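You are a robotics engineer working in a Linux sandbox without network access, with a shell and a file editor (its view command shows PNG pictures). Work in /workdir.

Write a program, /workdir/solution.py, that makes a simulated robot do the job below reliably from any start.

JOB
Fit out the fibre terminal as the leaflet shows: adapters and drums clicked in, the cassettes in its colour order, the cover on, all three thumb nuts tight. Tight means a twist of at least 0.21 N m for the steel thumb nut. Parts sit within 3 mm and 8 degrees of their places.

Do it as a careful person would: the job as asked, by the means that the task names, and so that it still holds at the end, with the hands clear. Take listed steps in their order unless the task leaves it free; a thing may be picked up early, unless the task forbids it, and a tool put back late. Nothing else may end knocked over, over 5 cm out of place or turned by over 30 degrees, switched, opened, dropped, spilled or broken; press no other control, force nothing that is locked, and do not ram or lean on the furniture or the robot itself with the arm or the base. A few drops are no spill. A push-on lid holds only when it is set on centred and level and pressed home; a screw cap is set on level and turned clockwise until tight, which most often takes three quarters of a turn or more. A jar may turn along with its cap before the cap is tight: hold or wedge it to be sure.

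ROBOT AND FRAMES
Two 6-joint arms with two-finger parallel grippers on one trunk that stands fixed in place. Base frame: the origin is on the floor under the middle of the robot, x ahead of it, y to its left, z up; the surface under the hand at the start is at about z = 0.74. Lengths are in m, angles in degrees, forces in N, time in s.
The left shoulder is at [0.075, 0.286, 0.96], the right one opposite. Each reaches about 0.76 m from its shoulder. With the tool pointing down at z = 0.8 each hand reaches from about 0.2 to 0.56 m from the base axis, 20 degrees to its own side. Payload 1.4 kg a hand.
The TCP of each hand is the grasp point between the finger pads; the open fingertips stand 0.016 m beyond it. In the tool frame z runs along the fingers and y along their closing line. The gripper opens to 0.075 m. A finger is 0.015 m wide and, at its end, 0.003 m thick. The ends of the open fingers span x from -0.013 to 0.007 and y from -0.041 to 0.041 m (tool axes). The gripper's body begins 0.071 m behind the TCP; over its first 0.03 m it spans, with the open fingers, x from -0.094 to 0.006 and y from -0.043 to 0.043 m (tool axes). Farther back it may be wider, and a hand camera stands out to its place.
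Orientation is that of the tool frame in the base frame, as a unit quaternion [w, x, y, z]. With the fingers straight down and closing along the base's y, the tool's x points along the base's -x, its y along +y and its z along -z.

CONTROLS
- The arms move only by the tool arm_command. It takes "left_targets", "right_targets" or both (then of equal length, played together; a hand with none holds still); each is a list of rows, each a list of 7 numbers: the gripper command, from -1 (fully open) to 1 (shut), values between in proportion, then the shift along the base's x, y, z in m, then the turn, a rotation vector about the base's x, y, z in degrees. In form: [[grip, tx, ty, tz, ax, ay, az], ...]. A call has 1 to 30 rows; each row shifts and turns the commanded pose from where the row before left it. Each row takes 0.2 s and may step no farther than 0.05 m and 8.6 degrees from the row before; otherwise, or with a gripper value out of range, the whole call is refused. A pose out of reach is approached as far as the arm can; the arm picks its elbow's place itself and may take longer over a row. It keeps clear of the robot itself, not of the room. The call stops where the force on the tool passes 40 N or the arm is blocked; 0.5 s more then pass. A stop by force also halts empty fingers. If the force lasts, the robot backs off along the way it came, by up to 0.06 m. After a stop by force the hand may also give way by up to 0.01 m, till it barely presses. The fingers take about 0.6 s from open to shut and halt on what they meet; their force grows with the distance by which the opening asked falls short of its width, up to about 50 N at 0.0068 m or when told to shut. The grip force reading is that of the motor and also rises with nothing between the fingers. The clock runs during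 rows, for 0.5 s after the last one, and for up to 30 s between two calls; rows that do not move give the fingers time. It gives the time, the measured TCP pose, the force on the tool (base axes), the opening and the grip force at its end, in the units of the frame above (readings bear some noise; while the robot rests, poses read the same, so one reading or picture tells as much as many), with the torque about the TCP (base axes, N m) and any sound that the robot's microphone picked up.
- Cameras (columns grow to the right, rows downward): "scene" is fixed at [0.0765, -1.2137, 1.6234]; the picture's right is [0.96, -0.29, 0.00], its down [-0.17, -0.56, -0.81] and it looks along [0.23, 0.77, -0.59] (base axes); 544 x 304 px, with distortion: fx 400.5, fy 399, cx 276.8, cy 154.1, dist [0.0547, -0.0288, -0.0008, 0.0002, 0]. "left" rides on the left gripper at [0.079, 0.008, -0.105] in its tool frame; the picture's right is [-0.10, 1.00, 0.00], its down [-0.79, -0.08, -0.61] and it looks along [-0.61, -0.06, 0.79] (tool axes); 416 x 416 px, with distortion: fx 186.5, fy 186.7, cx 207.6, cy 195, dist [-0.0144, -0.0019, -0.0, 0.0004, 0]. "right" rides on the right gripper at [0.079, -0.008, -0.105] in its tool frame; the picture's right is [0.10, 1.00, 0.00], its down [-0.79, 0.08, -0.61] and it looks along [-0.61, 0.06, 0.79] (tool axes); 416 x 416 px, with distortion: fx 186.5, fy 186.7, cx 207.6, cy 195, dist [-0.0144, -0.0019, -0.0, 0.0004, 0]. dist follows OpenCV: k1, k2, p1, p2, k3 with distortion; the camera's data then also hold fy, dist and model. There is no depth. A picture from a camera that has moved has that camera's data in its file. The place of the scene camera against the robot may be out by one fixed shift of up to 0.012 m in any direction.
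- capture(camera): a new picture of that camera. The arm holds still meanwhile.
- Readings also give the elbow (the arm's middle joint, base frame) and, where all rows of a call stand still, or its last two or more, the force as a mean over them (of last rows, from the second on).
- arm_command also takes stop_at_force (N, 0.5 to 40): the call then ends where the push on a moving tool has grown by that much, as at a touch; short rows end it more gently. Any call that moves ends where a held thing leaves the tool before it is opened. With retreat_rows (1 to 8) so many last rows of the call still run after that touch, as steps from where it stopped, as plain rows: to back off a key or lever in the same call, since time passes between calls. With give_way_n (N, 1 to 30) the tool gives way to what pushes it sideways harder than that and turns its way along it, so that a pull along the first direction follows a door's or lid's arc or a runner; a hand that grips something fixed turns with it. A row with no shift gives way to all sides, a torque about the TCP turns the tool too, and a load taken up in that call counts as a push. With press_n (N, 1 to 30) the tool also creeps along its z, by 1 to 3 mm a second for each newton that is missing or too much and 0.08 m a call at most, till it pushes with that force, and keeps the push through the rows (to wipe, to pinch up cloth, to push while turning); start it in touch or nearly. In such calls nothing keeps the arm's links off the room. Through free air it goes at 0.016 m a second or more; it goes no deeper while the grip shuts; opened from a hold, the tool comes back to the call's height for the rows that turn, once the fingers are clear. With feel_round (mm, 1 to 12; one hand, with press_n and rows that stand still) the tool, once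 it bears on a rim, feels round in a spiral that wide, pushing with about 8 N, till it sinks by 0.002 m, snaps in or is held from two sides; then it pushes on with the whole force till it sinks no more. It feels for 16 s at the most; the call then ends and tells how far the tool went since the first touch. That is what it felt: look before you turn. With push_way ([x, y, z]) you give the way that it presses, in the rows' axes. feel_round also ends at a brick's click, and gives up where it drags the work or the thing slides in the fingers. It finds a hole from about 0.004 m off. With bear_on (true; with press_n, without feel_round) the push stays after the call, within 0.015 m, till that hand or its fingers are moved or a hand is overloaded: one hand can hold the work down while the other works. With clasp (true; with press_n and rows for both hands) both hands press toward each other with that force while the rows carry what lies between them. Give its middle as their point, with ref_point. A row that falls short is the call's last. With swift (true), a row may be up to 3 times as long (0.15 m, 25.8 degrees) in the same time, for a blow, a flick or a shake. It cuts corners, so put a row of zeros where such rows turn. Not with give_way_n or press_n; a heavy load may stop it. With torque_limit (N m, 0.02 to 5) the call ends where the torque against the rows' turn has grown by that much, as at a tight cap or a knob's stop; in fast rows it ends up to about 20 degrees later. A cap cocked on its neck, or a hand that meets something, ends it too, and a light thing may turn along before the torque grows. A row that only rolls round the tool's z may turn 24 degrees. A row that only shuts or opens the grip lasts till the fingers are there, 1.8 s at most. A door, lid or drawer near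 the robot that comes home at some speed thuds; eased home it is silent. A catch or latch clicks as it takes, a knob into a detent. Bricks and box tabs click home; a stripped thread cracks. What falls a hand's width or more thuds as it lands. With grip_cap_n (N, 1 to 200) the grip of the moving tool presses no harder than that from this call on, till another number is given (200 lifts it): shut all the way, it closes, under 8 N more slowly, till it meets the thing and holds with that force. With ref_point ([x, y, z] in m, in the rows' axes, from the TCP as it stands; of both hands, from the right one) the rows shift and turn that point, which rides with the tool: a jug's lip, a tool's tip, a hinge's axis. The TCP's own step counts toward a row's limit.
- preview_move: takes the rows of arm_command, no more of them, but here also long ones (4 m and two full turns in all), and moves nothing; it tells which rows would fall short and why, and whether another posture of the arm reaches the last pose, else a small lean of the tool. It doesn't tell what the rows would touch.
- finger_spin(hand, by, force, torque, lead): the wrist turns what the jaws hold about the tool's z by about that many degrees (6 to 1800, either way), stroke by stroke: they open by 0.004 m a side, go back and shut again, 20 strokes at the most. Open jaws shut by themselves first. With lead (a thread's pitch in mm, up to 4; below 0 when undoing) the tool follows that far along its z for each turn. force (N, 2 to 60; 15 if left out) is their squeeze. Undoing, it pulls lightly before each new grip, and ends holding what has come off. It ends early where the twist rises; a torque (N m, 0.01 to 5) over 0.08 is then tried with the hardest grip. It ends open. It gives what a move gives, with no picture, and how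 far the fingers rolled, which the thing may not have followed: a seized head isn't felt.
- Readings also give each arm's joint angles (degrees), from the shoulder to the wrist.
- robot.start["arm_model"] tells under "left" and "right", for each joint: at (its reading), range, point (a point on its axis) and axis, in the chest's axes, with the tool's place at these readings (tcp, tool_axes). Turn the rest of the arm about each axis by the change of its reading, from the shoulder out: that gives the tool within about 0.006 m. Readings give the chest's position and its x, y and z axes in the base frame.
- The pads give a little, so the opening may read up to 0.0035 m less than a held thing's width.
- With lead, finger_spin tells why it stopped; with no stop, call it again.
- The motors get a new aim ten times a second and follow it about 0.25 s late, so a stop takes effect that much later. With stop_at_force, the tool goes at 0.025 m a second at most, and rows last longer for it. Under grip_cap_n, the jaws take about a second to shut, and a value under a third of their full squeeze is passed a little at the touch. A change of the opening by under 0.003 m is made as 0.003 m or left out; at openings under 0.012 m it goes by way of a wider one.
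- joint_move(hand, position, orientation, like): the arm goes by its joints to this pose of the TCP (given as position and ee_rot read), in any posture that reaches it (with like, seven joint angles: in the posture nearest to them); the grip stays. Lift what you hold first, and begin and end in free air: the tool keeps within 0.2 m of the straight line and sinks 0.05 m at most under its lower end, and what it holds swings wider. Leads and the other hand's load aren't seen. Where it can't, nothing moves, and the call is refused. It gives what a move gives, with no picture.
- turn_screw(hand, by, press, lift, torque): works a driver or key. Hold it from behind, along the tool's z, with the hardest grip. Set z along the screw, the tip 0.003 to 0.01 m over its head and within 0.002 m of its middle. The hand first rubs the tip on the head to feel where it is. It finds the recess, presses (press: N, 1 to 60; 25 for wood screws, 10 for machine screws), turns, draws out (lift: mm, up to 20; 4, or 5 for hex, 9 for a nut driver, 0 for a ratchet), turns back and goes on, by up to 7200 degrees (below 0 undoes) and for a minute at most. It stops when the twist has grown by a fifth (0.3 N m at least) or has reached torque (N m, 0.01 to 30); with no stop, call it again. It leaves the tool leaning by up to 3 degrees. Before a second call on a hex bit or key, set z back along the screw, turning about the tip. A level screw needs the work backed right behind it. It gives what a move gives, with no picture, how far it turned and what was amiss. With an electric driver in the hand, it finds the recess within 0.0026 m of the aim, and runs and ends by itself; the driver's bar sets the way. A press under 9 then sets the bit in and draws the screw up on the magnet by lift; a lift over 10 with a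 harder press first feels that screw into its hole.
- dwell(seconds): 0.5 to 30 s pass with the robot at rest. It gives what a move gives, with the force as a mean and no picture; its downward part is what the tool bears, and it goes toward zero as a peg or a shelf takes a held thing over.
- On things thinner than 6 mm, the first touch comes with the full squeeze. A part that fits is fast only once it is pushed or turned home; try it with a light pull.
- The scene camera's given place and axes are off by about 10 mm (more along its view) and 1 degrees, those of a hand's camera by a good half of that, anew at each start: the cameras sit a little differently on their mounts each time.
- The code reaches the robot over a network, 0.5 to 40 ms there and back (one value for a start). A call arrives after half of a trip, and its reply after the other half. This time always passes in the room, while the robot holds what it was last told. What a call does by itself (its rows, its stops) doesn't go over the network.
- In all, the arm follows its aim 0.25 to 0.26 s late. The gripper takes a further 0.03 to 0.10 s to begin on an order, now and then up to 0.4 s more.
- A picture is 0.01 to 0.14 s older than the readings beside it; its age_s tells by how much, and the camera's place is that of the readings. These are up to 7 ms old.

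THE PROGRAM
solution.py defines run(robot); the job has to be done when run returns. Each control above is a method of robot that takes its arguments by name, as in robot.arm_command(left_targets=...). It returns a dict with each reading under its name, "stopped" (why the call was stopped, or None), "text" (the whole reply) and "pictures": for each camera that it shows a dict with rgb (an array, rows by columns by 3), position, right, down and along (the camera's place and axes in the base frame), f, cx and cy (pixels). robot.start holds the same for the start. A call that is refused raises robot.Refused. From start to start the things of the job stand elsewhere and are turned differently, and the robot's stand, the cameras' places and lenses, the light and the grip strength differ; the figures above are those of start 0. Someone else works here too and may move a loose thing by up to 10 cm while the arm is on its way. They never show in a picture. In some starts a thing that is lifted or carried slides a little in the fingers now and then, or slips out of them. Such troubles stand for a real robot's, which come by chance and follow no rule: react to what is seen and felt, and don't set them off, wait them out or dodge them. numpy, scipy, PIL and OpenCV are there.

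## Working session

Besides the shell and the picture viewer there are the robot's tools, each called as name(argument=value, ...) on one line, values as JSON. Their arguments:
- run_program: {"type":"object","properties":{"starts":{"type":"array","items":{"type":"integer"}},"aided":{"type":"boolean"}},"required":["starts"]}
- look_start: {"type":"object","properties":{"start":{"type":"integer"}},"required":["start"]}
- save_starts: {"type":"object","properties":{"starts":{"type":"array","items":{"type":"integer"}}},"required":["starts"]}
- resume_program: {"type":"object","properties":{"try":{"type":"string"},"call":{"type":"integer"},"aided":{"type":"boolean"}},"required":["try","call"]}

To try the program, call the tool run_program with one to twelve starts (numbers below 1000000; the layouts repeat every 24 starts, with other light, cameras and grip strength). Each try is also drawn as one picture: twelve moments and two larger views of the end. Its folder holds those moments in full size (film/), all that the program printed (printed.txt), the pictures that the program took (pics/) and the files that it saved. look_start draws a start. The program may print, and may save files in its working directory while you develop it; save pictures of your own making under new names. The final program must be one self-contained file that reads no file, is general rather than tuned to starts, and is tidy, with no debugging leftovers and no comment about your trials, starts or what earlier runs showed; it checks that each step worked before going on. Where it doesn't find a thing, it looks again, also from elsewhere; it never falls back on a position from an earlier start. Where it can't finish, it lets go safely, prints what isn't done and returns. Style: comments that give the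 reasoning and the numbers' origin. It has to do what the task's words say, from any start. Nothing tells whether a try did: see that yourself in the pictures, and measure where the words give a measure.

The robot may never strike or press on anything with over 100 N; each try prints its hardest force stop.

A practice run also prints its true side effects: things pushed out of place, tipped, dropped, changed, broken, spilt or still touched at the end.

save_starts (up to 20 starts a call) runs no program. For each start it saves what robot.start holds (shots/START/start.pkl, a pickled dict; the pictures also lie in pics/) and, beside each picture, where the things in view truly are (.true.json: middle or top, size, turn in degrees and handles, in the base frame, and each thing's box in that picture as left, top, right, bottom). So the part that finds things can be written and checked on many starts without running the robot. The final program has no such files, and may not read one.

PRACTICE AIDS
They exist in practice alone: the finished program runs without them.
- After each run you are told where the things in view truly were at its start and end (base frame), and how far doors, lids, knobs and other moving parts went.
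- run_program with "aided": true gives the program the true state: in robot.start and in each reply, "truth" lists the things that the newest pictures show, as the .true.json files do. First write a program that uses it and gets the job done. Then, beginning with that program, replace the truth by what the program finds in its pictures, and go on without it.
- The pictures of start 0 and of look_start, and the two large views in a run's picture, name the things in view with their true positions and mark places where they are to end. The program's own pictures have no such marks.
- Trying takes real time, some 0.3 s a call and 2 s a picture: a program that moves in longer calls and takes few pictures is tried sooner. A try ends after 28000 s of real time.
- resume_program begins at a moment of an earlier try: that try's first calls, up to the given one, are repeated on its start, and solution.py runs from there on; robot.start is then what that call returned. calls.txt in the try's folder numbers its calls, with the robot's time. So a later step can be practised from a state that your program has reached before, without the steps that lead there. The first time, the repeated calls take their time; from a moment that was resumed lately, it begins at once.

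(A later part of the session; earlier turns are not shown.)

```bash
cd /workdir; cat src/h_plan.py
```

```text
# ---------------------------------------------------------------- planning
#
# Ways to do a thing are compared by cost. One unit is about what ten degrees of
# tilt, 10 mm less leeway or 1.5 mm less room add to the risk.

STAGING, CLEARING = 5.0, 6.0  # costs of putting a part down on the way, and of moving another aside
SPARE = 7  # leeway that fitting needs: the two arms see a place up to so many mm apart


def effort(arm, hold, tools, spare=0.0):
    """Cost of these tool poses for the arm alone; infinite with less than spare leeway."""
    leeway = arm.access(tools) - spare
    cost = abs(hold.tilt - 8) / 10 + 1.5 * hold.rough + np.maximum(20 - leeway, 0) / 10
    return np.where(leeway > 0, cost, np.inf)


def crowding(room):
    return np.where(room > 0, 0.7 * np.maximum(4 - room, 0), np.inf)


def over_stroke(costs):
    """A nut needs strokes of 60 degrees about a heading, and is sooner done with 120."""
    def worst(steps):
        return np.max([np.roll(costs, i, -1) for i in range(-steps, steps + 1)], 0)

    return np.minimum(worst(2) + 1.5, worst(4))


def pinches(thing, mount):
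    """Holds on a fallen part, each with a cost. All have the jaws nearly square to two of its faces.

    The part is let go at another tilt, which turns it towards upright; from there it has
    to right itself, or be taken again. The less it leans and the less it falls, the better;
    well beyond a right angle it only falls back on its head.
    """
    kind, R = thing.kind, thing.lie[:3, :3]
    body = (kind.skin[0] - kind.middle) @ R.T
    centre = apply(thing.lie, kind.middle)[2]
    floor = thing.ground - thing.pose[2, 3]
    tilts = np.arange(-63, 50, 7)
    turns = pointing(0, tilts * DEG)
    tips = (FINGERTIPS @ turns.transpose(0, 2, 1))[..., 2].min(1)
    hand = hand_points(WIDEST, mount)
    hand = hand[hand[:, 2] < 0]
    margin = 4 + 0.04 * np.linalg.norm(hand - TIP[:3, 3], axis=1)
    least = tips - ((hand @ turns.transpose(0, 2, 1))[..., 2] - margin).min(1)
    for heading in range(0, 360, 10):
        across = rot(2, heading * DEG)[:, 1]
        faces = abs(across @ R)
        skew = np.arccos(min(max(np.hypot(*faces[:2]), faces[2]) if kind.round else faces.max(), 1)) / DEG
        width = np.ptp(body @ across) + 1
        if skew > 22 or width > 64:
            continue
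        for tilt, depth in itertools.product((-24, -12, 0, 12, 24, 36, 46), (7, 1)):
            hold = Hold(width, max(centre - depth, floor + 0.5), tilt, [heading])
            hold.slack = np.clip(width - 6, 4, 11)
            part = inverse(hold.poses[0]) @ thing.lie
            lean = np.arccos(np.clip(turns[:, 2] @ part[:3, 2], -1, 1)) / DEG
            hang = np.maximum(tips - (apply(part, kind.skin[0]) @ turns[:, 2].T).min(0), 0)
            costs = lean / 12 + 5 * (lean > 106) + np.maximum(least - hang, 0) / 12 + abs(tilts - 8) / 40
            i = costs.argmin()
            hold.release = Hold(width, max(least[i], hang[i]) + 2, tilts[i], kind.holds[0].headings / DEG)
            yield hold, costs[i] + skew / 8 + (depth < 5)


class Job(Handling):
    """Decides, again after every action, what brings the leaflet's next step nearer."""

    def __init__(self, robot):
        super().__init__(robot)
        self.steps = leaflet_steps()
        self.fitters = {}  # kinds that only these arms can get hold of
        self.errand = None  # a part that the housing has made way for, and the housing as it stood
        self.refusal = robot.Refused
        self.leniency = defaultdict(int)  # degrees of tilt beyond a kind's steepest, where nothing else helps
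        self.misfits = defaultdict(int)  # failed fittings by seat, arm and hold, where the housing now stands
        self.searches = 0
        self.unrest, self.chance = 0, np.random.default_rng(0)

    def varied(self, costs):
        """After setbacks the costs get a random share, so that the same attempt is not repeated."""
        return costs + 0.8 * min(self.unrest, 4) * self.chance.random(np.shape(costs))

    def open_steps(self):
        steps = [[seat for seat in step if not seat.fast] for step in self.steps]
        return [step for step in steps if step]

    # ---- grips

    def rated(self, arm, tools, opening, costs, own=None, ignored=()):
        """These costs with those of the hand's surroundings, and the loose things in its way."""
        costs, good, blockers = costs.copy(), np.flatnonzero(np.isfinite(costs)), defaultdict(list)
        movable = [thing for thing in self.loose if thing is not own and thing not in ignored]
        room = self.clearance(arm, tools[good], opening, self.obstacles(*movable, *ignored), own)
        good, room = good[room > 0], room[room > 0]
        costs[np.setdiff1d(np.arange(len(costs)), good)] = np.inf
        for thing in movable:
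            if len(good) and apart(tools[good], thing.pose).min() < thing.kind.radius + 150:
                free = self.clearance(arm, tools[good], opening, [thing], own)
                room = np.where(free > 0, np.minimum(room, free), room)
                for i in good[free <= 0]:
                    blockers[i].append(thing)
                    costs[i] += CLEARING
        costs[good] += crowding(room)
        return costs, blockers

    def grips(self, holds, pose, gape, own=None, spare=0.0, strokes=False, ignored=()):
        """The best grip for each arm and hold on a part at this pose, the cheapest first."""
        found = []
        for arm, hold in itertools.product(self.arms, holds):
            tools = pose @ hold.poses
            costs = effort(arm, hold, tools, spare)
            costs, blockers = self.rated(arm, tools, min(hold.width + gape, WIDEST), costs, own, ignored)
            costs = over_stroke(costs) if strokes else costs
            costs = self.varied(costs + abs(backward(arm.shoulder, tools)[0][:, 5]) / (120 * DEG))
            i = costs.argmin()
            if np.isfinite(costs[i]):
                found.append(Grip(costs[i], arm, hold, hold.headings[i], blockers[i]))
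        return sorted(found, key=lambda grip: grip.cost)

    def picks(self, thing):
        if not thing.fallen:
            return self.grips(thing.kind.holds, thing.pose, GAPE, thing)
        costs = dict(pinches(thing, self.arms[0].mount))
        picks = [grip._replace(cost=grip.cost / 2 + costs[grip.hold])
                 for grip in self.grips(costs, thing.pose, GAPE, thing)]
        return sorted(picks, key=lambda grip: grip.cost)[:4]

    def fitting_holds(self, kind):
        return [hold for hold in kind.holds if not hold.rough and hold.tilt <= kind.steepest + self.leniency[kind]]

    def fits(self, seat):
        fits = self.grips(self.fitting_holds(seat.kind), self.place_of(seat, 0), RELEASE,
                          spare=SPARE, strokes=seat.kind is NUT, ignored=[seat.thing])
        tried = [(fit, self.misfits[seat, fit.arm, fit.hold]) for fit in fits]
        return sorted((fit._replace(cost=fit.cost + 2.5 * n) for fit, n in tried if n < 3), key=lambda fit: fit.cost)

    # ---- moving parts about

    def free_spots(self, thing, keep_clear=()):
        """Poses on the table with room for a part, and a cost for being tight or far."""
        kind = thing.kind
        yaws = [0] if kind.round else np.arange(0, 180, 22.5) * DEG
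        spots = flat(*mesh(np.arange(self.table[0][0] + 30, 640, 25), span(620, 25), yaws))
        spots = spots[self.on_table(kind, spots) > (-20 if kind is COVER else 15)]
        for old in thing.former + [thing.pose] * (not thing.held):
            turn = abs(wrapped(yaw_of(spots) - yaw_of(old), np.pi)) * (not kind.round)
            spots = spots[(apart(spots, old) > 30) | (turn > 15 * DEG)]
        room = np.full(len(spots), 80.0)
        for other in self.obstacles(thing) + list(keep_clear):
            room = np.minimum(room, other.gap(kind, spots))
            spots, room = spots[room > 14], room[room > 14]
        return spots, self.varied(np.maximum(45 - room, 0) / 12 + apart(spots, thing.pose) / 400)

    def best_spot(self, thing, picks, fits, keep_clear=()):
        """The cheapest (cost, pick, pose) to put a part down so that one of the fits can follow, or
        at least so that their arm can fetch it. Without fits, either arm should be able to."""
        spots, base = self.free_spots(thing, keep_clear)
        own = [fit.arm for fit in fits] or self.arms
        nexts = [(fit.arm, fit.hold, fit.cost) for fit in fits]
        nexts += [(arm, hold, 2 * STAGING * bool(fits)) for arm in set(own) for hold in thing.kind.holds[1:len(TILTS)]]
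        efforts, checked = {}, {}

        def hoped(arm, hold):
            if (arm, hold) not in efforts:
                efforts[arm, hold] = effort(arm, hold, spots[:, None] @ hold.poses, spare=8)
            return efforts[arm, hold].min(1)

        def actual(arm, hold, i):
            if (arm, hold, i) not in checked:
                tools, opening = spots[i] @ hold.poses, hold.width + GAPE + 4
                costs, blockers = self.rated(arm, tools, opening, efforts[arm, hold][i], thing, [thing])
                costs[list(blockers)] = np.inf
                checked[arm, hold, i] = costs.min(), hold.headings[costs.argmin()]
            return checked[arm, hold, i]

        # Reach alone gives a least cost for all at once; the room for the hand is checked from the best on.
        firsts = np.array([pick.cost + base + hoped(pick.arm, pick.hold.release) for pick in picks])
        seconds = np.array([extra + hoped(arm, hold) for arm, hold, extra in nexts])
        best = (np.inf, None, None)
        for _ in range(600 if len(spots) else 0):
            totals = firsts.min(0) + seconds.min(0)
            i = totals.argmin()
            if totals[i] >= best[0] - 0.3:
                break
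            a, b = firsts[:, i].argmin(), seconds[:, i].argmin()
            cost, heading = actual(picks[a].arm, picks[a].hold.release, i)
            firsts[a, i] = picks[a].cost + base[i] + cost
            seconds[b, i] = nexts[b][2] + actual(*nexts[b][:2], i)[0]
            if firsts[a, i] + seconds[b, i] < best[0]:
                best = (firsts[a, i] + seconds[b, i], picks[a], spots[i] @ flat(0, 0, heading))
        return best

    def best_rake(self, thing):
        """The cheapest (cost, arm, tool, shift, blockers) to draw a part towards an arm."""
        kind, options = thing.kind, []
        # A tall part rolls over rather than slides, so it is only raked when it is far off.
        far = min(apart(thing.pose, frame(arm.shoulder)) for arm in self.arms) > 560
        for arm in self.arms if far or not kind.tall else ():
            home = (arm.shoulder - thing.pose[:3, 3]) * [1, 1, 0]
            heading, distance = np.arctan2(-home[1], -home[0]), np.linalg.norm(home)
            points = apply(thing.pose, kind.handles)
            point = points[np.argmax(points @ home)]
            # A small part tips least if the fingers come over its far edge, and draw it straight.
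            yaw, tilt, roll, over = mesh(heading + span(20, 20) * DEG, np.arange(10, 67, 8) * DEG,
                                         span(84, 28) * DEG, (0, 0.5, 1) if kind.small else [0])
            tools = frame(R=pointing(yaw, tilt, roll)) @ inverse(TIP)
            beyond = np.outer(over, -home / distance * kind.half.min())
            tools = moved(tools, point + beyond - np.outer(tip_height(tools), UP))
            awkward = tilt / DEG / 15 + 3 * kind.small * (1 - over)
            for turn, length in itertools.product(span(20 if kind.small else 60, 20) * DEG, (45, 90, 135)):
                shift = rot(2, turn) @ home * length / distance
                gain = min(distance - np.linalg.norm(home - shift), distance - 480)
                swept = self.trail(thing, point, shift)
                hit = [t for t in self.obstacles(thing) if t.hinders(kind, swept, 8)]
                edge = self.on_table(kind, swept)
                if gain < 15 or not set(hit) <= set(self.loose) or edge.min() < min(10, edge[0] - 4):
                    continue
                leeway = np.minimum(arm.leeway(tools), arm.leeway(moved(tools, shift)))
                costs = np.where(leeway > 0, awkward + np.maximum(15 - leeway, 0) / 8, np.inf)
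                costs[np.argsort(costs)[24:]] = np.inf
                blockers = defaultdict(list)
                for share in (0, 0.5, 1):
                    costs, more = self.rated(arm, raised(moved(tools, share * shift), 4), SHUT, costs, ignored=[thing])
                    for i, things in more.items():
                        blockers[i] += things
                i = costs.argmin()
                cost = costs[i] + CLEARING * len(hit) + max(40 - edge[-1], 0) / 10 - gain / 25
                options.append((self.varied(cost), arm, tools[i], shift, hit + blockers[i]))
        return min(options, key=lambda option: option[0], default=(np.inf,) * 5)

    @staticmethod
    def trail(thing, point, shift):
        """Poses of a part that is drawn by a point: it trails behind like a cart."""
        poses, count = [thing.pose], int(np.linalg.norm(shift) / 9)
        for _ in range(count):
            lever = (point - poses[-1][:3, 3]) * [1, 1, 0]
            turn = np.cross(lever, shift / count)[2] / (lever @ lever + 0.6 * thing.kind.radius ** 2)
            poses.append(frame(point + shift / count) @ flat(0, 0, turn) @ frame(-point) @ poses[-1])
            point = point + shift / count
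        return np.array(poses)

    def transfer(self, thing, fits=(), keep_clear=(), waiting=()):
        """One action towards having the part at a better place. Those waiting for that
        are not moved for it in turn."""
        waiting = [thing, *waiting]
        if len(waiting) > 6:
            raise Trouble(f"too much is in the way of the {waiting[-1].kind.name}")
        picks = [pick for pick in self.picks(thing) if not set(waiting) & set(pick.blockers)]
        cost, pick, spot = self.best_spot(thing, picks, fits, keep_clear) if picks else (np.inf, None, None)
        if pick and not pick.blockers:
            DEV('PLAN stage', thing.kind.name, pick.arm.name, pick.hold.tilt, DEV.xyw(thing.pose), '->', DEV.xyw(spot), cost)  #dbg
            thing.former.append(thing.pose)
            self.errand = self.errand if self.errand and self.errand[0].kind is not thing.kind else None
            self.take(thing, pick)
            return self.put(pick.arm, spot)
        if picks and not pick and fits and not {pick.arm for pick in picks} & {fit.arm for fit in fits}:
            # There is no room to pass it over, so the housing comes to an arm that can take it.
            self.fitters[thing.kind] = {pick.arm for pick in picks}
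            return self.relocate()
        if thing.base:  # the housing is brought to where a capsule could be fitted at that place
            thing.former.append(thing.pose)
            if len(thing.former) > 2:
                self.disbelieve(thing, "cannot be got hold of")
            if thing.base is not self.housing:  # it comes along with the cover, and is sought anew
< truncated lines 268-390 >
...t not in waiting and t.hinders(HOUSING, ahead, 14)]
            if not hit:
                grip, count = self.best_slide(ahead, waiting)
                hit = grip.blockers
            if hit:
                self.transfer(hit[0], keep_clear=lane, waiting=[self.housing, *waiting])
                if misplaced(self.housing.pose, ahead[0]) > 35:  # the housing itself has had to make way
                    return
            else:
                DEV('PLAN slide', grip.arm.name, grip.hold.tilt, count, len(ahead))  #dbg
                self.slide(grip, ahead[:count])
                if count == len(ahead):
                    return

    def best_slide(self, path, waiting):
        """The grip on the housing that serves best along the path, and for how many of its poses."""
        options = []
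        for arm, hold in itertools.product(self.arms, BY_HANDLE if self.covered else HOUSING.holds):
            for heading, pose in zip(hold.headings, hold.poses):
                tools = path @ pose
                inside = [t for t in self.obstacles() if t.seat or self.housing in (t, t.base)]
                room = self.clearance(arm, tools[:1], hold.width + 20, inside)
                costs = effort(arm, hold, tools, spare=8) + crowding(room)
                count = int(np.isfinite(costs).cumprod().sum())
                if count > 1:
                    costs, blockers = self.rated(arm, tools[:count], hold.width + 20, costs[:count], ignored=inside)
                    count = int(np.isfinite(costs).cumprod().sum())
                    count = min([i for i in blockers if i > 1] + [count])
                if count > 1 and not set(blockers[0] + blockers[1]) & set(waiting):
                    # A pull or push through the middle turns the housing least against the pads.
                    way = (path[count - 1] - path[0])[:2, 3]
                    lever = (tools[0] - path[0])[:2, 3]
                    skew = abs(lever[0] * way[1] - lever[1] * way[0]) / (np.linalg.norm(way) + 40)
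                    cost = self.varied(costs[:count].mean() + skew / 50 + 8 * (1 - count / len(path)))
                    options.append((Grip(cost, arm, hold, heading, blockers[0] + blockers[1]), count))
        if not options:
            raise Trouble("the housing cannot be held")
        return min(options, key=lambda option: option[0].cost)

    # ---- missing parts

    def find_lost(self):
        if self.housing_in_doubt:
            self.seek_housing(self.nearest_arm(self.housing.pose[:3, 3]))
            self.housing_in_doubt = False
        if self.lost:
            thing, self.lost, known = self.lost, None, len(self.things)
            self.look_for(thing.kind, thing.pose[:3, 3] * [1, 1, 0])
            if len(self.things) == known:  # unknown, it might be run into
                self.search(thing.kind)

    def look_for(self, kind, place):
        """Look round a place for a part, standing or else fallen."""
        arm, shots, known = self.nearest_arm(place), [], sum(t.kind is kind for t in self.things)
        for turn in (0, 60, -60):
            shots.append(self.look_at(arm, place, 245, turn))
            self.take_stock(shots[-1:], close=True)
            if sum(t.kind is kind for t in self.things) > known:
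                return self.tumbled.discard(kind)
        studs = [seat for seat in self.open_steps()[0] if seat.kind is kind is NUT]
        if kind is COVER or any(self.holds_nut(seat, shots) for seat in studs):
            return
        pose = self.hunt(kind, place, shots)
        if pose is not None:
            self.enter(kind, pose)

    def holds_nut(self, seat, shots):
        """Whether a missing nut has stayed on this stud, where its colour does not give it away.
        Up to 0.6 of its edges are found on a bare stud, too."""
        if seat.thing:
            return False
        self.things.append(Thing(NUT, seat.pose))
        self.assign(seat, self.things[-1])
        if np.mean(sorted((self.seen_seated(shot, seat, 15) or [0])[0] for shot in shots)[1:]) < 0.63:
            self.forget(seat.thing)
        else:
            self.tumbled.discard(NUT)
        return bool(seat.thing)

    def enter(self, kind, pose):
        """Take note of a part that has been found after a fall. It may have fallen onto its seat."""
        thing, middle = Thing(kind, levelled(pose), proven=True), apply(pose, kind.middle)
        self.things.append(thing)
        self.tumbled.discard(kind)
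        upright = pose[2, 2] > np.cos(15 * DEG)
        for seat in self.open_steps()[0]:
            x, y, z = apply(inverse(self.place_of(seat, 0)), middle) - kind.middle
            square = kind.round or abs(wrapped(yaw_of(pose) - yaw_of(self.housing.pose), np.pi)) < 8 * DEG
            there = np.hypot(x, y) < 3.5 and z < seat.depth + 4
            if seat.kind is kind and not seat.thing and upright and square and there:
                return self.assign(seat, thing)
        thing.base = next((base for base in self.bases if base.kind.beyond(base.pose, middle) < 0), None)
        if thing.base or not upright:
            thing.pose = flat(*middle[:2], yaw_of(pose), apply(pose, kind.skin[0])[:, 2].max() - kind.height)
            thing.lie = inverse(thing.pose) @ pose

    def search(self, kind):
        """Look over the whole table for a part, and closer where something odd shows.
        After each third search in vain the housing is moved, as it may hide a small part."""
        shots, known = self.survey(), len(self.things)
        self.take_stock(shots)
        if len(self.things) == known and kind is not COVER:
            for point in self.suspects(self.clues(shots, kind), np.r_[np.mean(self.table, 0), 0], 640, 4):
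                if len(self.things) == known:
                    self.look_for(kind, point * [1, 1, 0])
        if len(self.things) == known:
            self.searches += 1
            if self.searches % 3 == 0 and kind.small:
                self.mirages = []
                rear = apply(self.housing.pose, HOUSING.corners)[:, 0].max()
                self.relocate(away_from=[Thing(NUT, flat(rear, self.housing.pose[1, 3]))])
            raise Trouble(f"the {kind.name} is not to be seen")

    # ---- the job

    def advance(self, seats):
        """One action for these seats, which may be fitted in any order."""
        self.find_lost()
        for thing in self.things:
            if thing.fallen:
                return self.transfer(thing)
        for seat in seats:
            if seat.thing:
                return self.secure(seat)
        if self.errand:
            wanted, place = self.errand
            near = [t for t in self.loose if t.kind is wanted.kind and apart(t.pose, wanted.pose) < 200]
            if near:
                return self.transfer(min(near, key=lambda t: apart(t.pose, wanted.pose)), keep_clear=[place])
            self.errand = None
        if seats[0].kind is COVER:  # once it is on, the housing is twice as high and hard to move
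            if NUT in self.missing:
                return self.search(NUT)
            margin = [Thing(HOUSING, moved(self.housing.pose, 35 * way)) for way in circle(4)]
            for thing in (thing for thing in self.loose if thing.kind is NUT):
                if self.housing.gap(NUT, thing.pose[None])[0] < 35 or not self.picks(thing):
                    return self.transfer(thing, keep_clear=margin)
        options, stray = [], []
        picks = {thing: self.picks(thing) for thing in self.loose if any(seat.kind is thing.kind for seat in seats)}
        if not picks:
            return self.search(seats[0].kind)
        for order, seat in enumerate(seats):
            fits = self.fits(seat)
            if seat.kind is COVER and not all(self.fits(nut) for nut in self.steps[-1]):
                continue
            for thing in picks:
                if thing.kind is seat.kind and fits:
                    stray.append((not picks[thing], fits[0].cost, thing, fits))
                    options += [(pick.cost + fit.cost + 0.3 * order, thing, pick, seat, fit, fits)
                                for pick, fit in itertools.product(picks[thing], fits)
                                if pick.arm is fit.arm and pick.hold is fit.hold]
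        if not stray:  # what is out of reach is drawn in first, or the housing might come to stand before it
            far = [thing for thing in picks if not picks[thing] and thing.kind is not COVER]
            return self.transfer(far[0]) if far else self.relocate()
        if not options:
            return self.transfer(*min(stray, key=lambda option: option[:2])[2:])
        cost, thing, pick, seat, fit, fits = min(options, key=lambda option: option[0])
        if cost > 7 and self.best_spot(thing, picks[thing], fits)[0] + STAGING < cost:
            return self.transfer(thing, fits)
        blockers = pick.blockers + fit.blockers
        if set(blockers) - {thing}:
            return self.transfer((set(blockers) - {thing}).pop(), keep_clear=[self.housing, thing], waiting=[thing])
        DEV('PLAN fit', seat.name, pick.arm.name, pick.hold.tilt, pick.cost, fit.cost)  #dbg
        self.take(thing, pick)
        self.misfits[seat, fit.arm, fit.hold] += 1
        (self.start_thread if seat.kind is NUT else self.fit)(seat, fit)
        self.misfits.clear()

    def secure(self, seat):
        """Press home a part that is on its seat but has not clicked or is not right down."""
        if seat.kind is NUT:
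            fits = [fit for fit in self.fits(seat) if not fit.blockers]
            if not fits:
                return self.relocate()
            self.misfits[seat, fits[0].arm, fits[0].hold] += 1
            self.screw(seat, fits[0])
            return self.misfits.clear()
        options = []
        for arm in self.arms:
            yaw, tilt = mesh(np.arange(0, 360, 15) * DEG, np.array([0, 8, 16, 24]) * DEG)
            tools = frame(R=pointing(yaw, tilt)) @ inverse(TIP)
            tools = seat.pose @ moved(tools, seat.kind.button - np.outer(tip_height(tools), UP))
            world = self.housing.pose @ tools
            leeway = arm.leeway(world)
            costs = np.where(leeway > 0, tilt / DEG / 10 + np.maximum(20 - leeway, 0) / 10, np.inf)
            costs = self.varied(self.rated(arm, raised(world, 3), SHUT, costs, ignored=[seat.thing])[0])
            options.append((costs.min(), arm, tools[costs.argmin()]))
        cost, arm, tool = min(options, key=lambda option: option[0])
        if not np.isfinite(cost):
            return self.relocate()
        seat.tries += 1
        clicked = self.poke(seat, arm, tool)
        # A part that is right down and has borne the hardest push twice cannot click any more.
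        seat.fast = seat.fast and (clicked or seat.tries > 1)

    def recover(self):
        """Put down whatever is held. What is caught stays where it is, or it would lift the housing."""
        for arm in (arm for arm in self.arms if not arm.thing and arm.asked == SHUT):
            arm.jaws(arm.opening + GAPE)  # they may have caught something
        for arm in (arm for arm in self.arms if arm.thing):
            if arm.opening < arm.hold.width - 7:
                self.dropped(arm)
            thing, seat, self.engaged = arm.thing, self.engaged, None
            if arm.load[2, 3] < OVER_POSTS - 10:
                start = arm.goal = arm.tool
                with contextlib.suppress(Stopped):
                    arm.line(raised(start, 17))
                DEV('test lift', arm.tool[2, 3] - start[2, 3])  #dbg
                if arm.tool[2, 3] - start[2, 3] < 7:
                    arm.line(start)
                    self.let_go(arm, seat)
                    return None if seat else self.lose_sight(thing, tumbled=True)
            spot = self.best_spot(thing, [Grip(0, arm, arm.hold, 0, [])], ())[2]
            self.put(arm, self.taken_from if spot is None else spot)

    def get_bearings(self):
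        """Map the table and all that is loose on it, with a second round if something is missing or doubtful."""
        if self.table:
            self.seek_housing(self.nearest_arm(self.housing.pose[:3, 3]))
        else:
            self.calibrate()
        shots = self.survey()
        standing = [thing for thing in self.loose if not thing.fallen]
        self.things = [thing for thing in self.things if thing not in standing]
        self.map_table(shots)
        self.take_stock(shots, least=0.35)
        if self.missing:
            self.take_stock(shots + self.survey())
        # A big part that has not shown this time is still likeliest to be where it was.
        self.things += [thing for thing in standing if not thing.kind.small and thing.kind in self.missing]

    def attempt(self, action):
        """Whether the action went through without a setback. A picture with nothing
        usable in it is one too: it ends in an empty selection or a singular fit."""
        try:
            action()
            return True
        except (Trouble, self.refusal, ValueError, IndexError, cv2.error) as trouble:
            isinstance(trouble, (Trouble, self.refusal)) or DEV.crash()  #dbg
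            print("Setback:", trouble)
            DEV('TROUBLE', trouble)  #dbg
            self.unrest += 1
            return False
        except Exception:  #dbg
            DEV.crash()  #dbg
            self.unrest += 1  #dbg

    def work(self):
        """Go on till all is done, or till 30 actions or 25 minutes have brought no part home.
        One part takes some 2 minutes, and 10 if the housing has to be moved for it."""
        if not any(self.attempt(self.get_bearings) for _ in range(3)):
            return
        idle, done, since = 0, 0, self.time
        while self.open_steps() and idle < 30 and self.time < since + 25 * 60:
            if self.attempt(self.recover):
                # When nothing has worked for long, the map itself may be wrong.
                stale = idle in (12, 22) and self.unrest > 8
                self.attempt(self.get_bearings if stale else lambda: self.advance(self.open_steps()[0]))
            count = sum(seat.fast for step in self.steps for seat in step)
            idle, self.unrest = idle + 1, self.unrest + 0.5 * (idle > 6)
            if count > done:
                idle, done, since, self.unrest, self.housing.former = 0, count, self.time, 0, []

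    def finish(self):
        """Leave nothing in the hands, and both of them clear of the work."""
        any(self.attempt(self.recover) for _ in range(3))
        for arm in self.arms:
            any(self.attempt(lambda: self.park(arm)) for _ in range(2))


def run(robot):
    robot = DEV.watch(robot)  #dbg
    job = Job(robot)
    DEV.job(job)  #dbg
    try:
        job.work()
    finally:
        job.finish()
    left = [seat.name for step in job.open_steps() for seat in step]
    print("Not done: " + ", ".join(left) if left else "The terminal is fitted out.")
    DEV.save()  #dbg
```

```bash
cd /workdir; sed -n 262,395p src/h_plan.py
```

```text
            return self.relocate()
        if thing.base:  # the housing is brought to where a capsule could be fitted at that place
            thing.former.append(thing.pose)
            if len(thing.former) > 2:
                self.disbelieve(thing, "cannot be got hold of")
            if thing.base is not self.housing:  # it comes along with the cover, and is sought anew
                self.forget(thing)
                return self.transfer(thing.base)
            x, y, _ = (inverse(self.housing.pose) @ thing.pose)[:3, 3]
            return self.relocate(steps=[[Seat("fallen part", CAPSULE, x, y, RIM, RIM)]])
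        cost, arm, tool, shift, blockers = self.best_rake(thing)
        if np.isfinite(cost) and not blockers and (thing.fallen or thing.pose[2, 3] < 2):
            DEV('PLAN rake', thing.kind.name, arm.name, DEV.xyw(thing.pose), shift, DEV.xyw(tool)[4], cost)  #dbg
            return self.rake(thing, arm, tool, shift)
        blockers = pick.blockers if pick else [t for t in blockers if t not in waiting] if np.isfinite(cost) else []
        if blockers:
            way = [Thing(thing.kind, moved(thing.pose, share * (0 if pick else shift))) for share in (0, 0.5, 1)]
            return self.transfer(blockers[0], (), [*keep_clear, *way], waiting)
        home = (min(SHOULDERS.values(), key=lambda s: abs(s[1] - thing.pose[1, 3])) - thing.pose[:3, 3]) * [1, 1, 0]
        home /= np.linalg.norm(home)
        way = [Thing(thing.kind, moved(thing.pose, home * length)) for length in (0, 60, 120, 180)]
        if min(t.gap(HOUSING, self.housing.pose[None])[0] for t in way) > 70:
            # A big part is no mirage, but a small one that waits for it may be.
            self.disbelieve(max(waiting, key=lambda t: t.kind.small), "is out of reach")
        self.errand = (thing, Thing(HOUSING, self.housing.pose))
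        self.relocate(away_from=way, waiting=waiting)

    # ---- moving the housing

    def seat_costs(self, seat, poses):
        """Cost of fitting a seat with the housing at each pose, with leeway to spare."""
        seats = list(itertools.chain(*self.steps))
        seats = seats[:seats.index(seat)] if seat in seats else []
        around_it = [Thing(HOUSING, np.eye(4))] + [Thing(other.kind, other.pose) for other in seats]
        best = np.full(len(poses), np.inf)
        for arm, hold in itertools.product(self.fitters.get(seat.kind, self.arms), self.fitting_holds(seat.kind)):
            tools = seat.pose @ hold.poses
            crowded = crowding(self.clearance(arm, tools, hold.width + RELEASE, around_it) - 0.3)
            # A part on the other arm's side has to be passed over, which for the cover takes much room.
            if all(t.pose[1, 3] * arm.side < -130 for t in self.loose if t.kind is seat.kind):
                crowded += STAGING * (3 if seat.kind is COVER else 0.7)
            near = np.flatnonzero(apart(poses @ seat.pose, frame(arm.shoulder)) < 540 + 3.5 * hold.tilt)
            for part in np.array_split(near, len(near) // 500 + 1):
                costs = np.full((len(part), len(tools)), np.inf)
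                usable = np.isfinite(crowded)
                costs[:, usable] = effort(arm, hold, poses[part, None] @ tools[usable], 2 * SPARE) + crowded[usable]
                best[part] = np.minimum(best[part], (over_stroke(costs) if seat.kind is NUT else costs).min(1))
        return best

    def housing_paths(self, waiting):
        """Cheapest ways (mm) to slide the housing to the poses of a grid about its own.
        Loose things can be moved out of its way, unless they are waiting for it."""
        x, y, yaw = *self.housing.pose[:2, 3], yaw_of(self.housing.pose)
        xs, ys, yaws = x + span(200, 16), y + span(340, 20), yaw + np.arange(36) * 10 * DEG
        poses = flat(*np.meshgrid(xs, ys, yaws, indexing="ij"))
        toll = np.where(self.on_table(HOUSING, poses) > -15, 1.0, np.inf)
        for thing in self.fixtures + self.loose:
            now = thing.gap(HOUSING, self.housing.pose[None])[0]
            # The footprint repeats after half a turn.
            room = np.stack([thing.gap(HOUSING, row[:, :18].reshape(-1, 4, 4)).reshape(-1, 18) for row in poses])
            room = np.tile(room, 2)
            fixed = thing in self.fixtures
            price = np.inf if fixed or thing in waiting else 25 if thing.kind is COVER else 6
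            risk = np.maximum(30 - room, 0) / 30 + fixed * (np.maximum(20 - room, 0) / 4) ** 2
            toll += np.where(room < min(8 if fixed else 18, now - 1), price, risk)
        index = np.arange(toll.size).reshape(toll.shape)
        padded = np.pad(np.pad(index, ((1, 1), (1, 1), (0, 0)), "edge"), ((0, 0), (0, 0), (1, 1)), "wrap")
        links = []
        for i, j, k in itertools.product(range(3), repeat=3):
            to = padded[i:i + len(xs), j:j + len(ys), k:k + len(yaws)]
            cost = (1 + np.linalg.norm(np.multiply([i - 1, j - 1, k - 1], [16, 20, 26]))) * toll.ravel()[to]
            good = np.isfinite(cost + toll) & (to != index)
            links.append(np.c_[cost[good], index[good], to[good]])
        cost, a, b = np.vstack(links).T
        start = index[len(xs) // 2, len(ys) // 2, 0]
        graph = csr_matrix((cost, (a, b)), (toll.size,) * 2)
        lengths, before = csgraph.dijkstra(graph, indices=start, return_predecessors=True)
        return poses.reshape(-1, 4, 4), lengths, before

    def choose_place(self, poses, lengths, away_from, steps):
        """The pose for the housing that serves the most of the steps to come, soonest."""
        nodes = np.argsort(lengths)[:np.isfinite(lengths).sum()]
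        nodes = np.r_[nodes[:6000], nodes[6000::5]]
        if away_from:
            room = np.min([thing.gap(HOUSING, poses[nodes]) for thing in away_from], 0)
            nodes = nodes[room > np.clip(room[0] + 40, 30, 75)]
        for old in self.housing.former:
            nodes = nodes[misplaced(poses[nodes], old) > 18]
        if len(steps) > 1 and steps[-2][0].kind is COVER:  # with the cover on, the walls cannot be held
            steps = steps[:-2] + [steps[-2] + steps[-1]]
        scores, alive = self.varied(lengths[nodes] / 80), np.arange(len(nodes))
        for n, step in enumerate(steps):
            if not len(alive):
                break
            costs = np.array([self.seat_costs(seat, poses[nodes[alive]]) for seat in step])
            served = np.isfinite(costs).all(0)
            if n == 0 and not away_from:
                in_part = np.isfinite(costs).any(0) & (step[0].kind is not COVER)
                scores[alive] += np.where(served, 0, np.where(in_part, 10, np.inf))
            alive = alive[served]
            scores[alive] += costs[:, served].mean(0) / 4 - 2
        scores[alive] -= 4
        if not np.isfinite(scores).any():
            self.fitters.clear()
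            for kind in {seat.kind for seat in steps[0] if not away_from}:
                self.leniency[kind] += 7
            raise Trouble("there is no better place for the housing")
        DEV('PLAN place', DEV.xyw(self.housing.pose), '->', DEV.xyw(poses[nodes[scores.argmin()]]), lengths[nodes[scores.argmin()]], 'all' * (scores.argmin() in alive), len(nodes))  #dbg
        return nodes[scores.argmin()]

    def relocate(self, away_from=None, steps=None, waiting=()):
        """Slide the housing to a better place, clearing the way and changing grips as needed."""
        for kind in self.missing:
            if not kind.small:  # unknown, it might be pushed off the table
                self.search(kind)
        self.housing.former.append(self.housing.pose)
        self.misfits.clear()
        poses, lengths, before = self.housing_paths(waiting)
        node = self.choose_place(poses, lengths, away_from, steps or self.open_steps())
        path = [node]
        while before[path[0]] >= 0:
            path.insert(0, before[path[0]])
        path = poses[path]
        lane = [Thing(HOUSING, pose) for pose in path[::2]] + [Thing(HOUSING, path[-1])]
        for _ in range(16):
            path = path[misplaced(path, self.housing.pose).argmin():]
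            ahead = np.array([self.housing.pose, *path[min(1, len(path) - 1):]])
            self.find_lost()
            hit = [t for t in self.loose if t not in waiting and t.hinders(HOUSING, ahead, 14)]
            if not hit:
                grip, count = self.best_slide(ahead, waiting)
                hit = grip.blockers
            if hit:
                self.transfer(hit[0], keep_clear=lane, waiting=[self.housing, *waiting])
```

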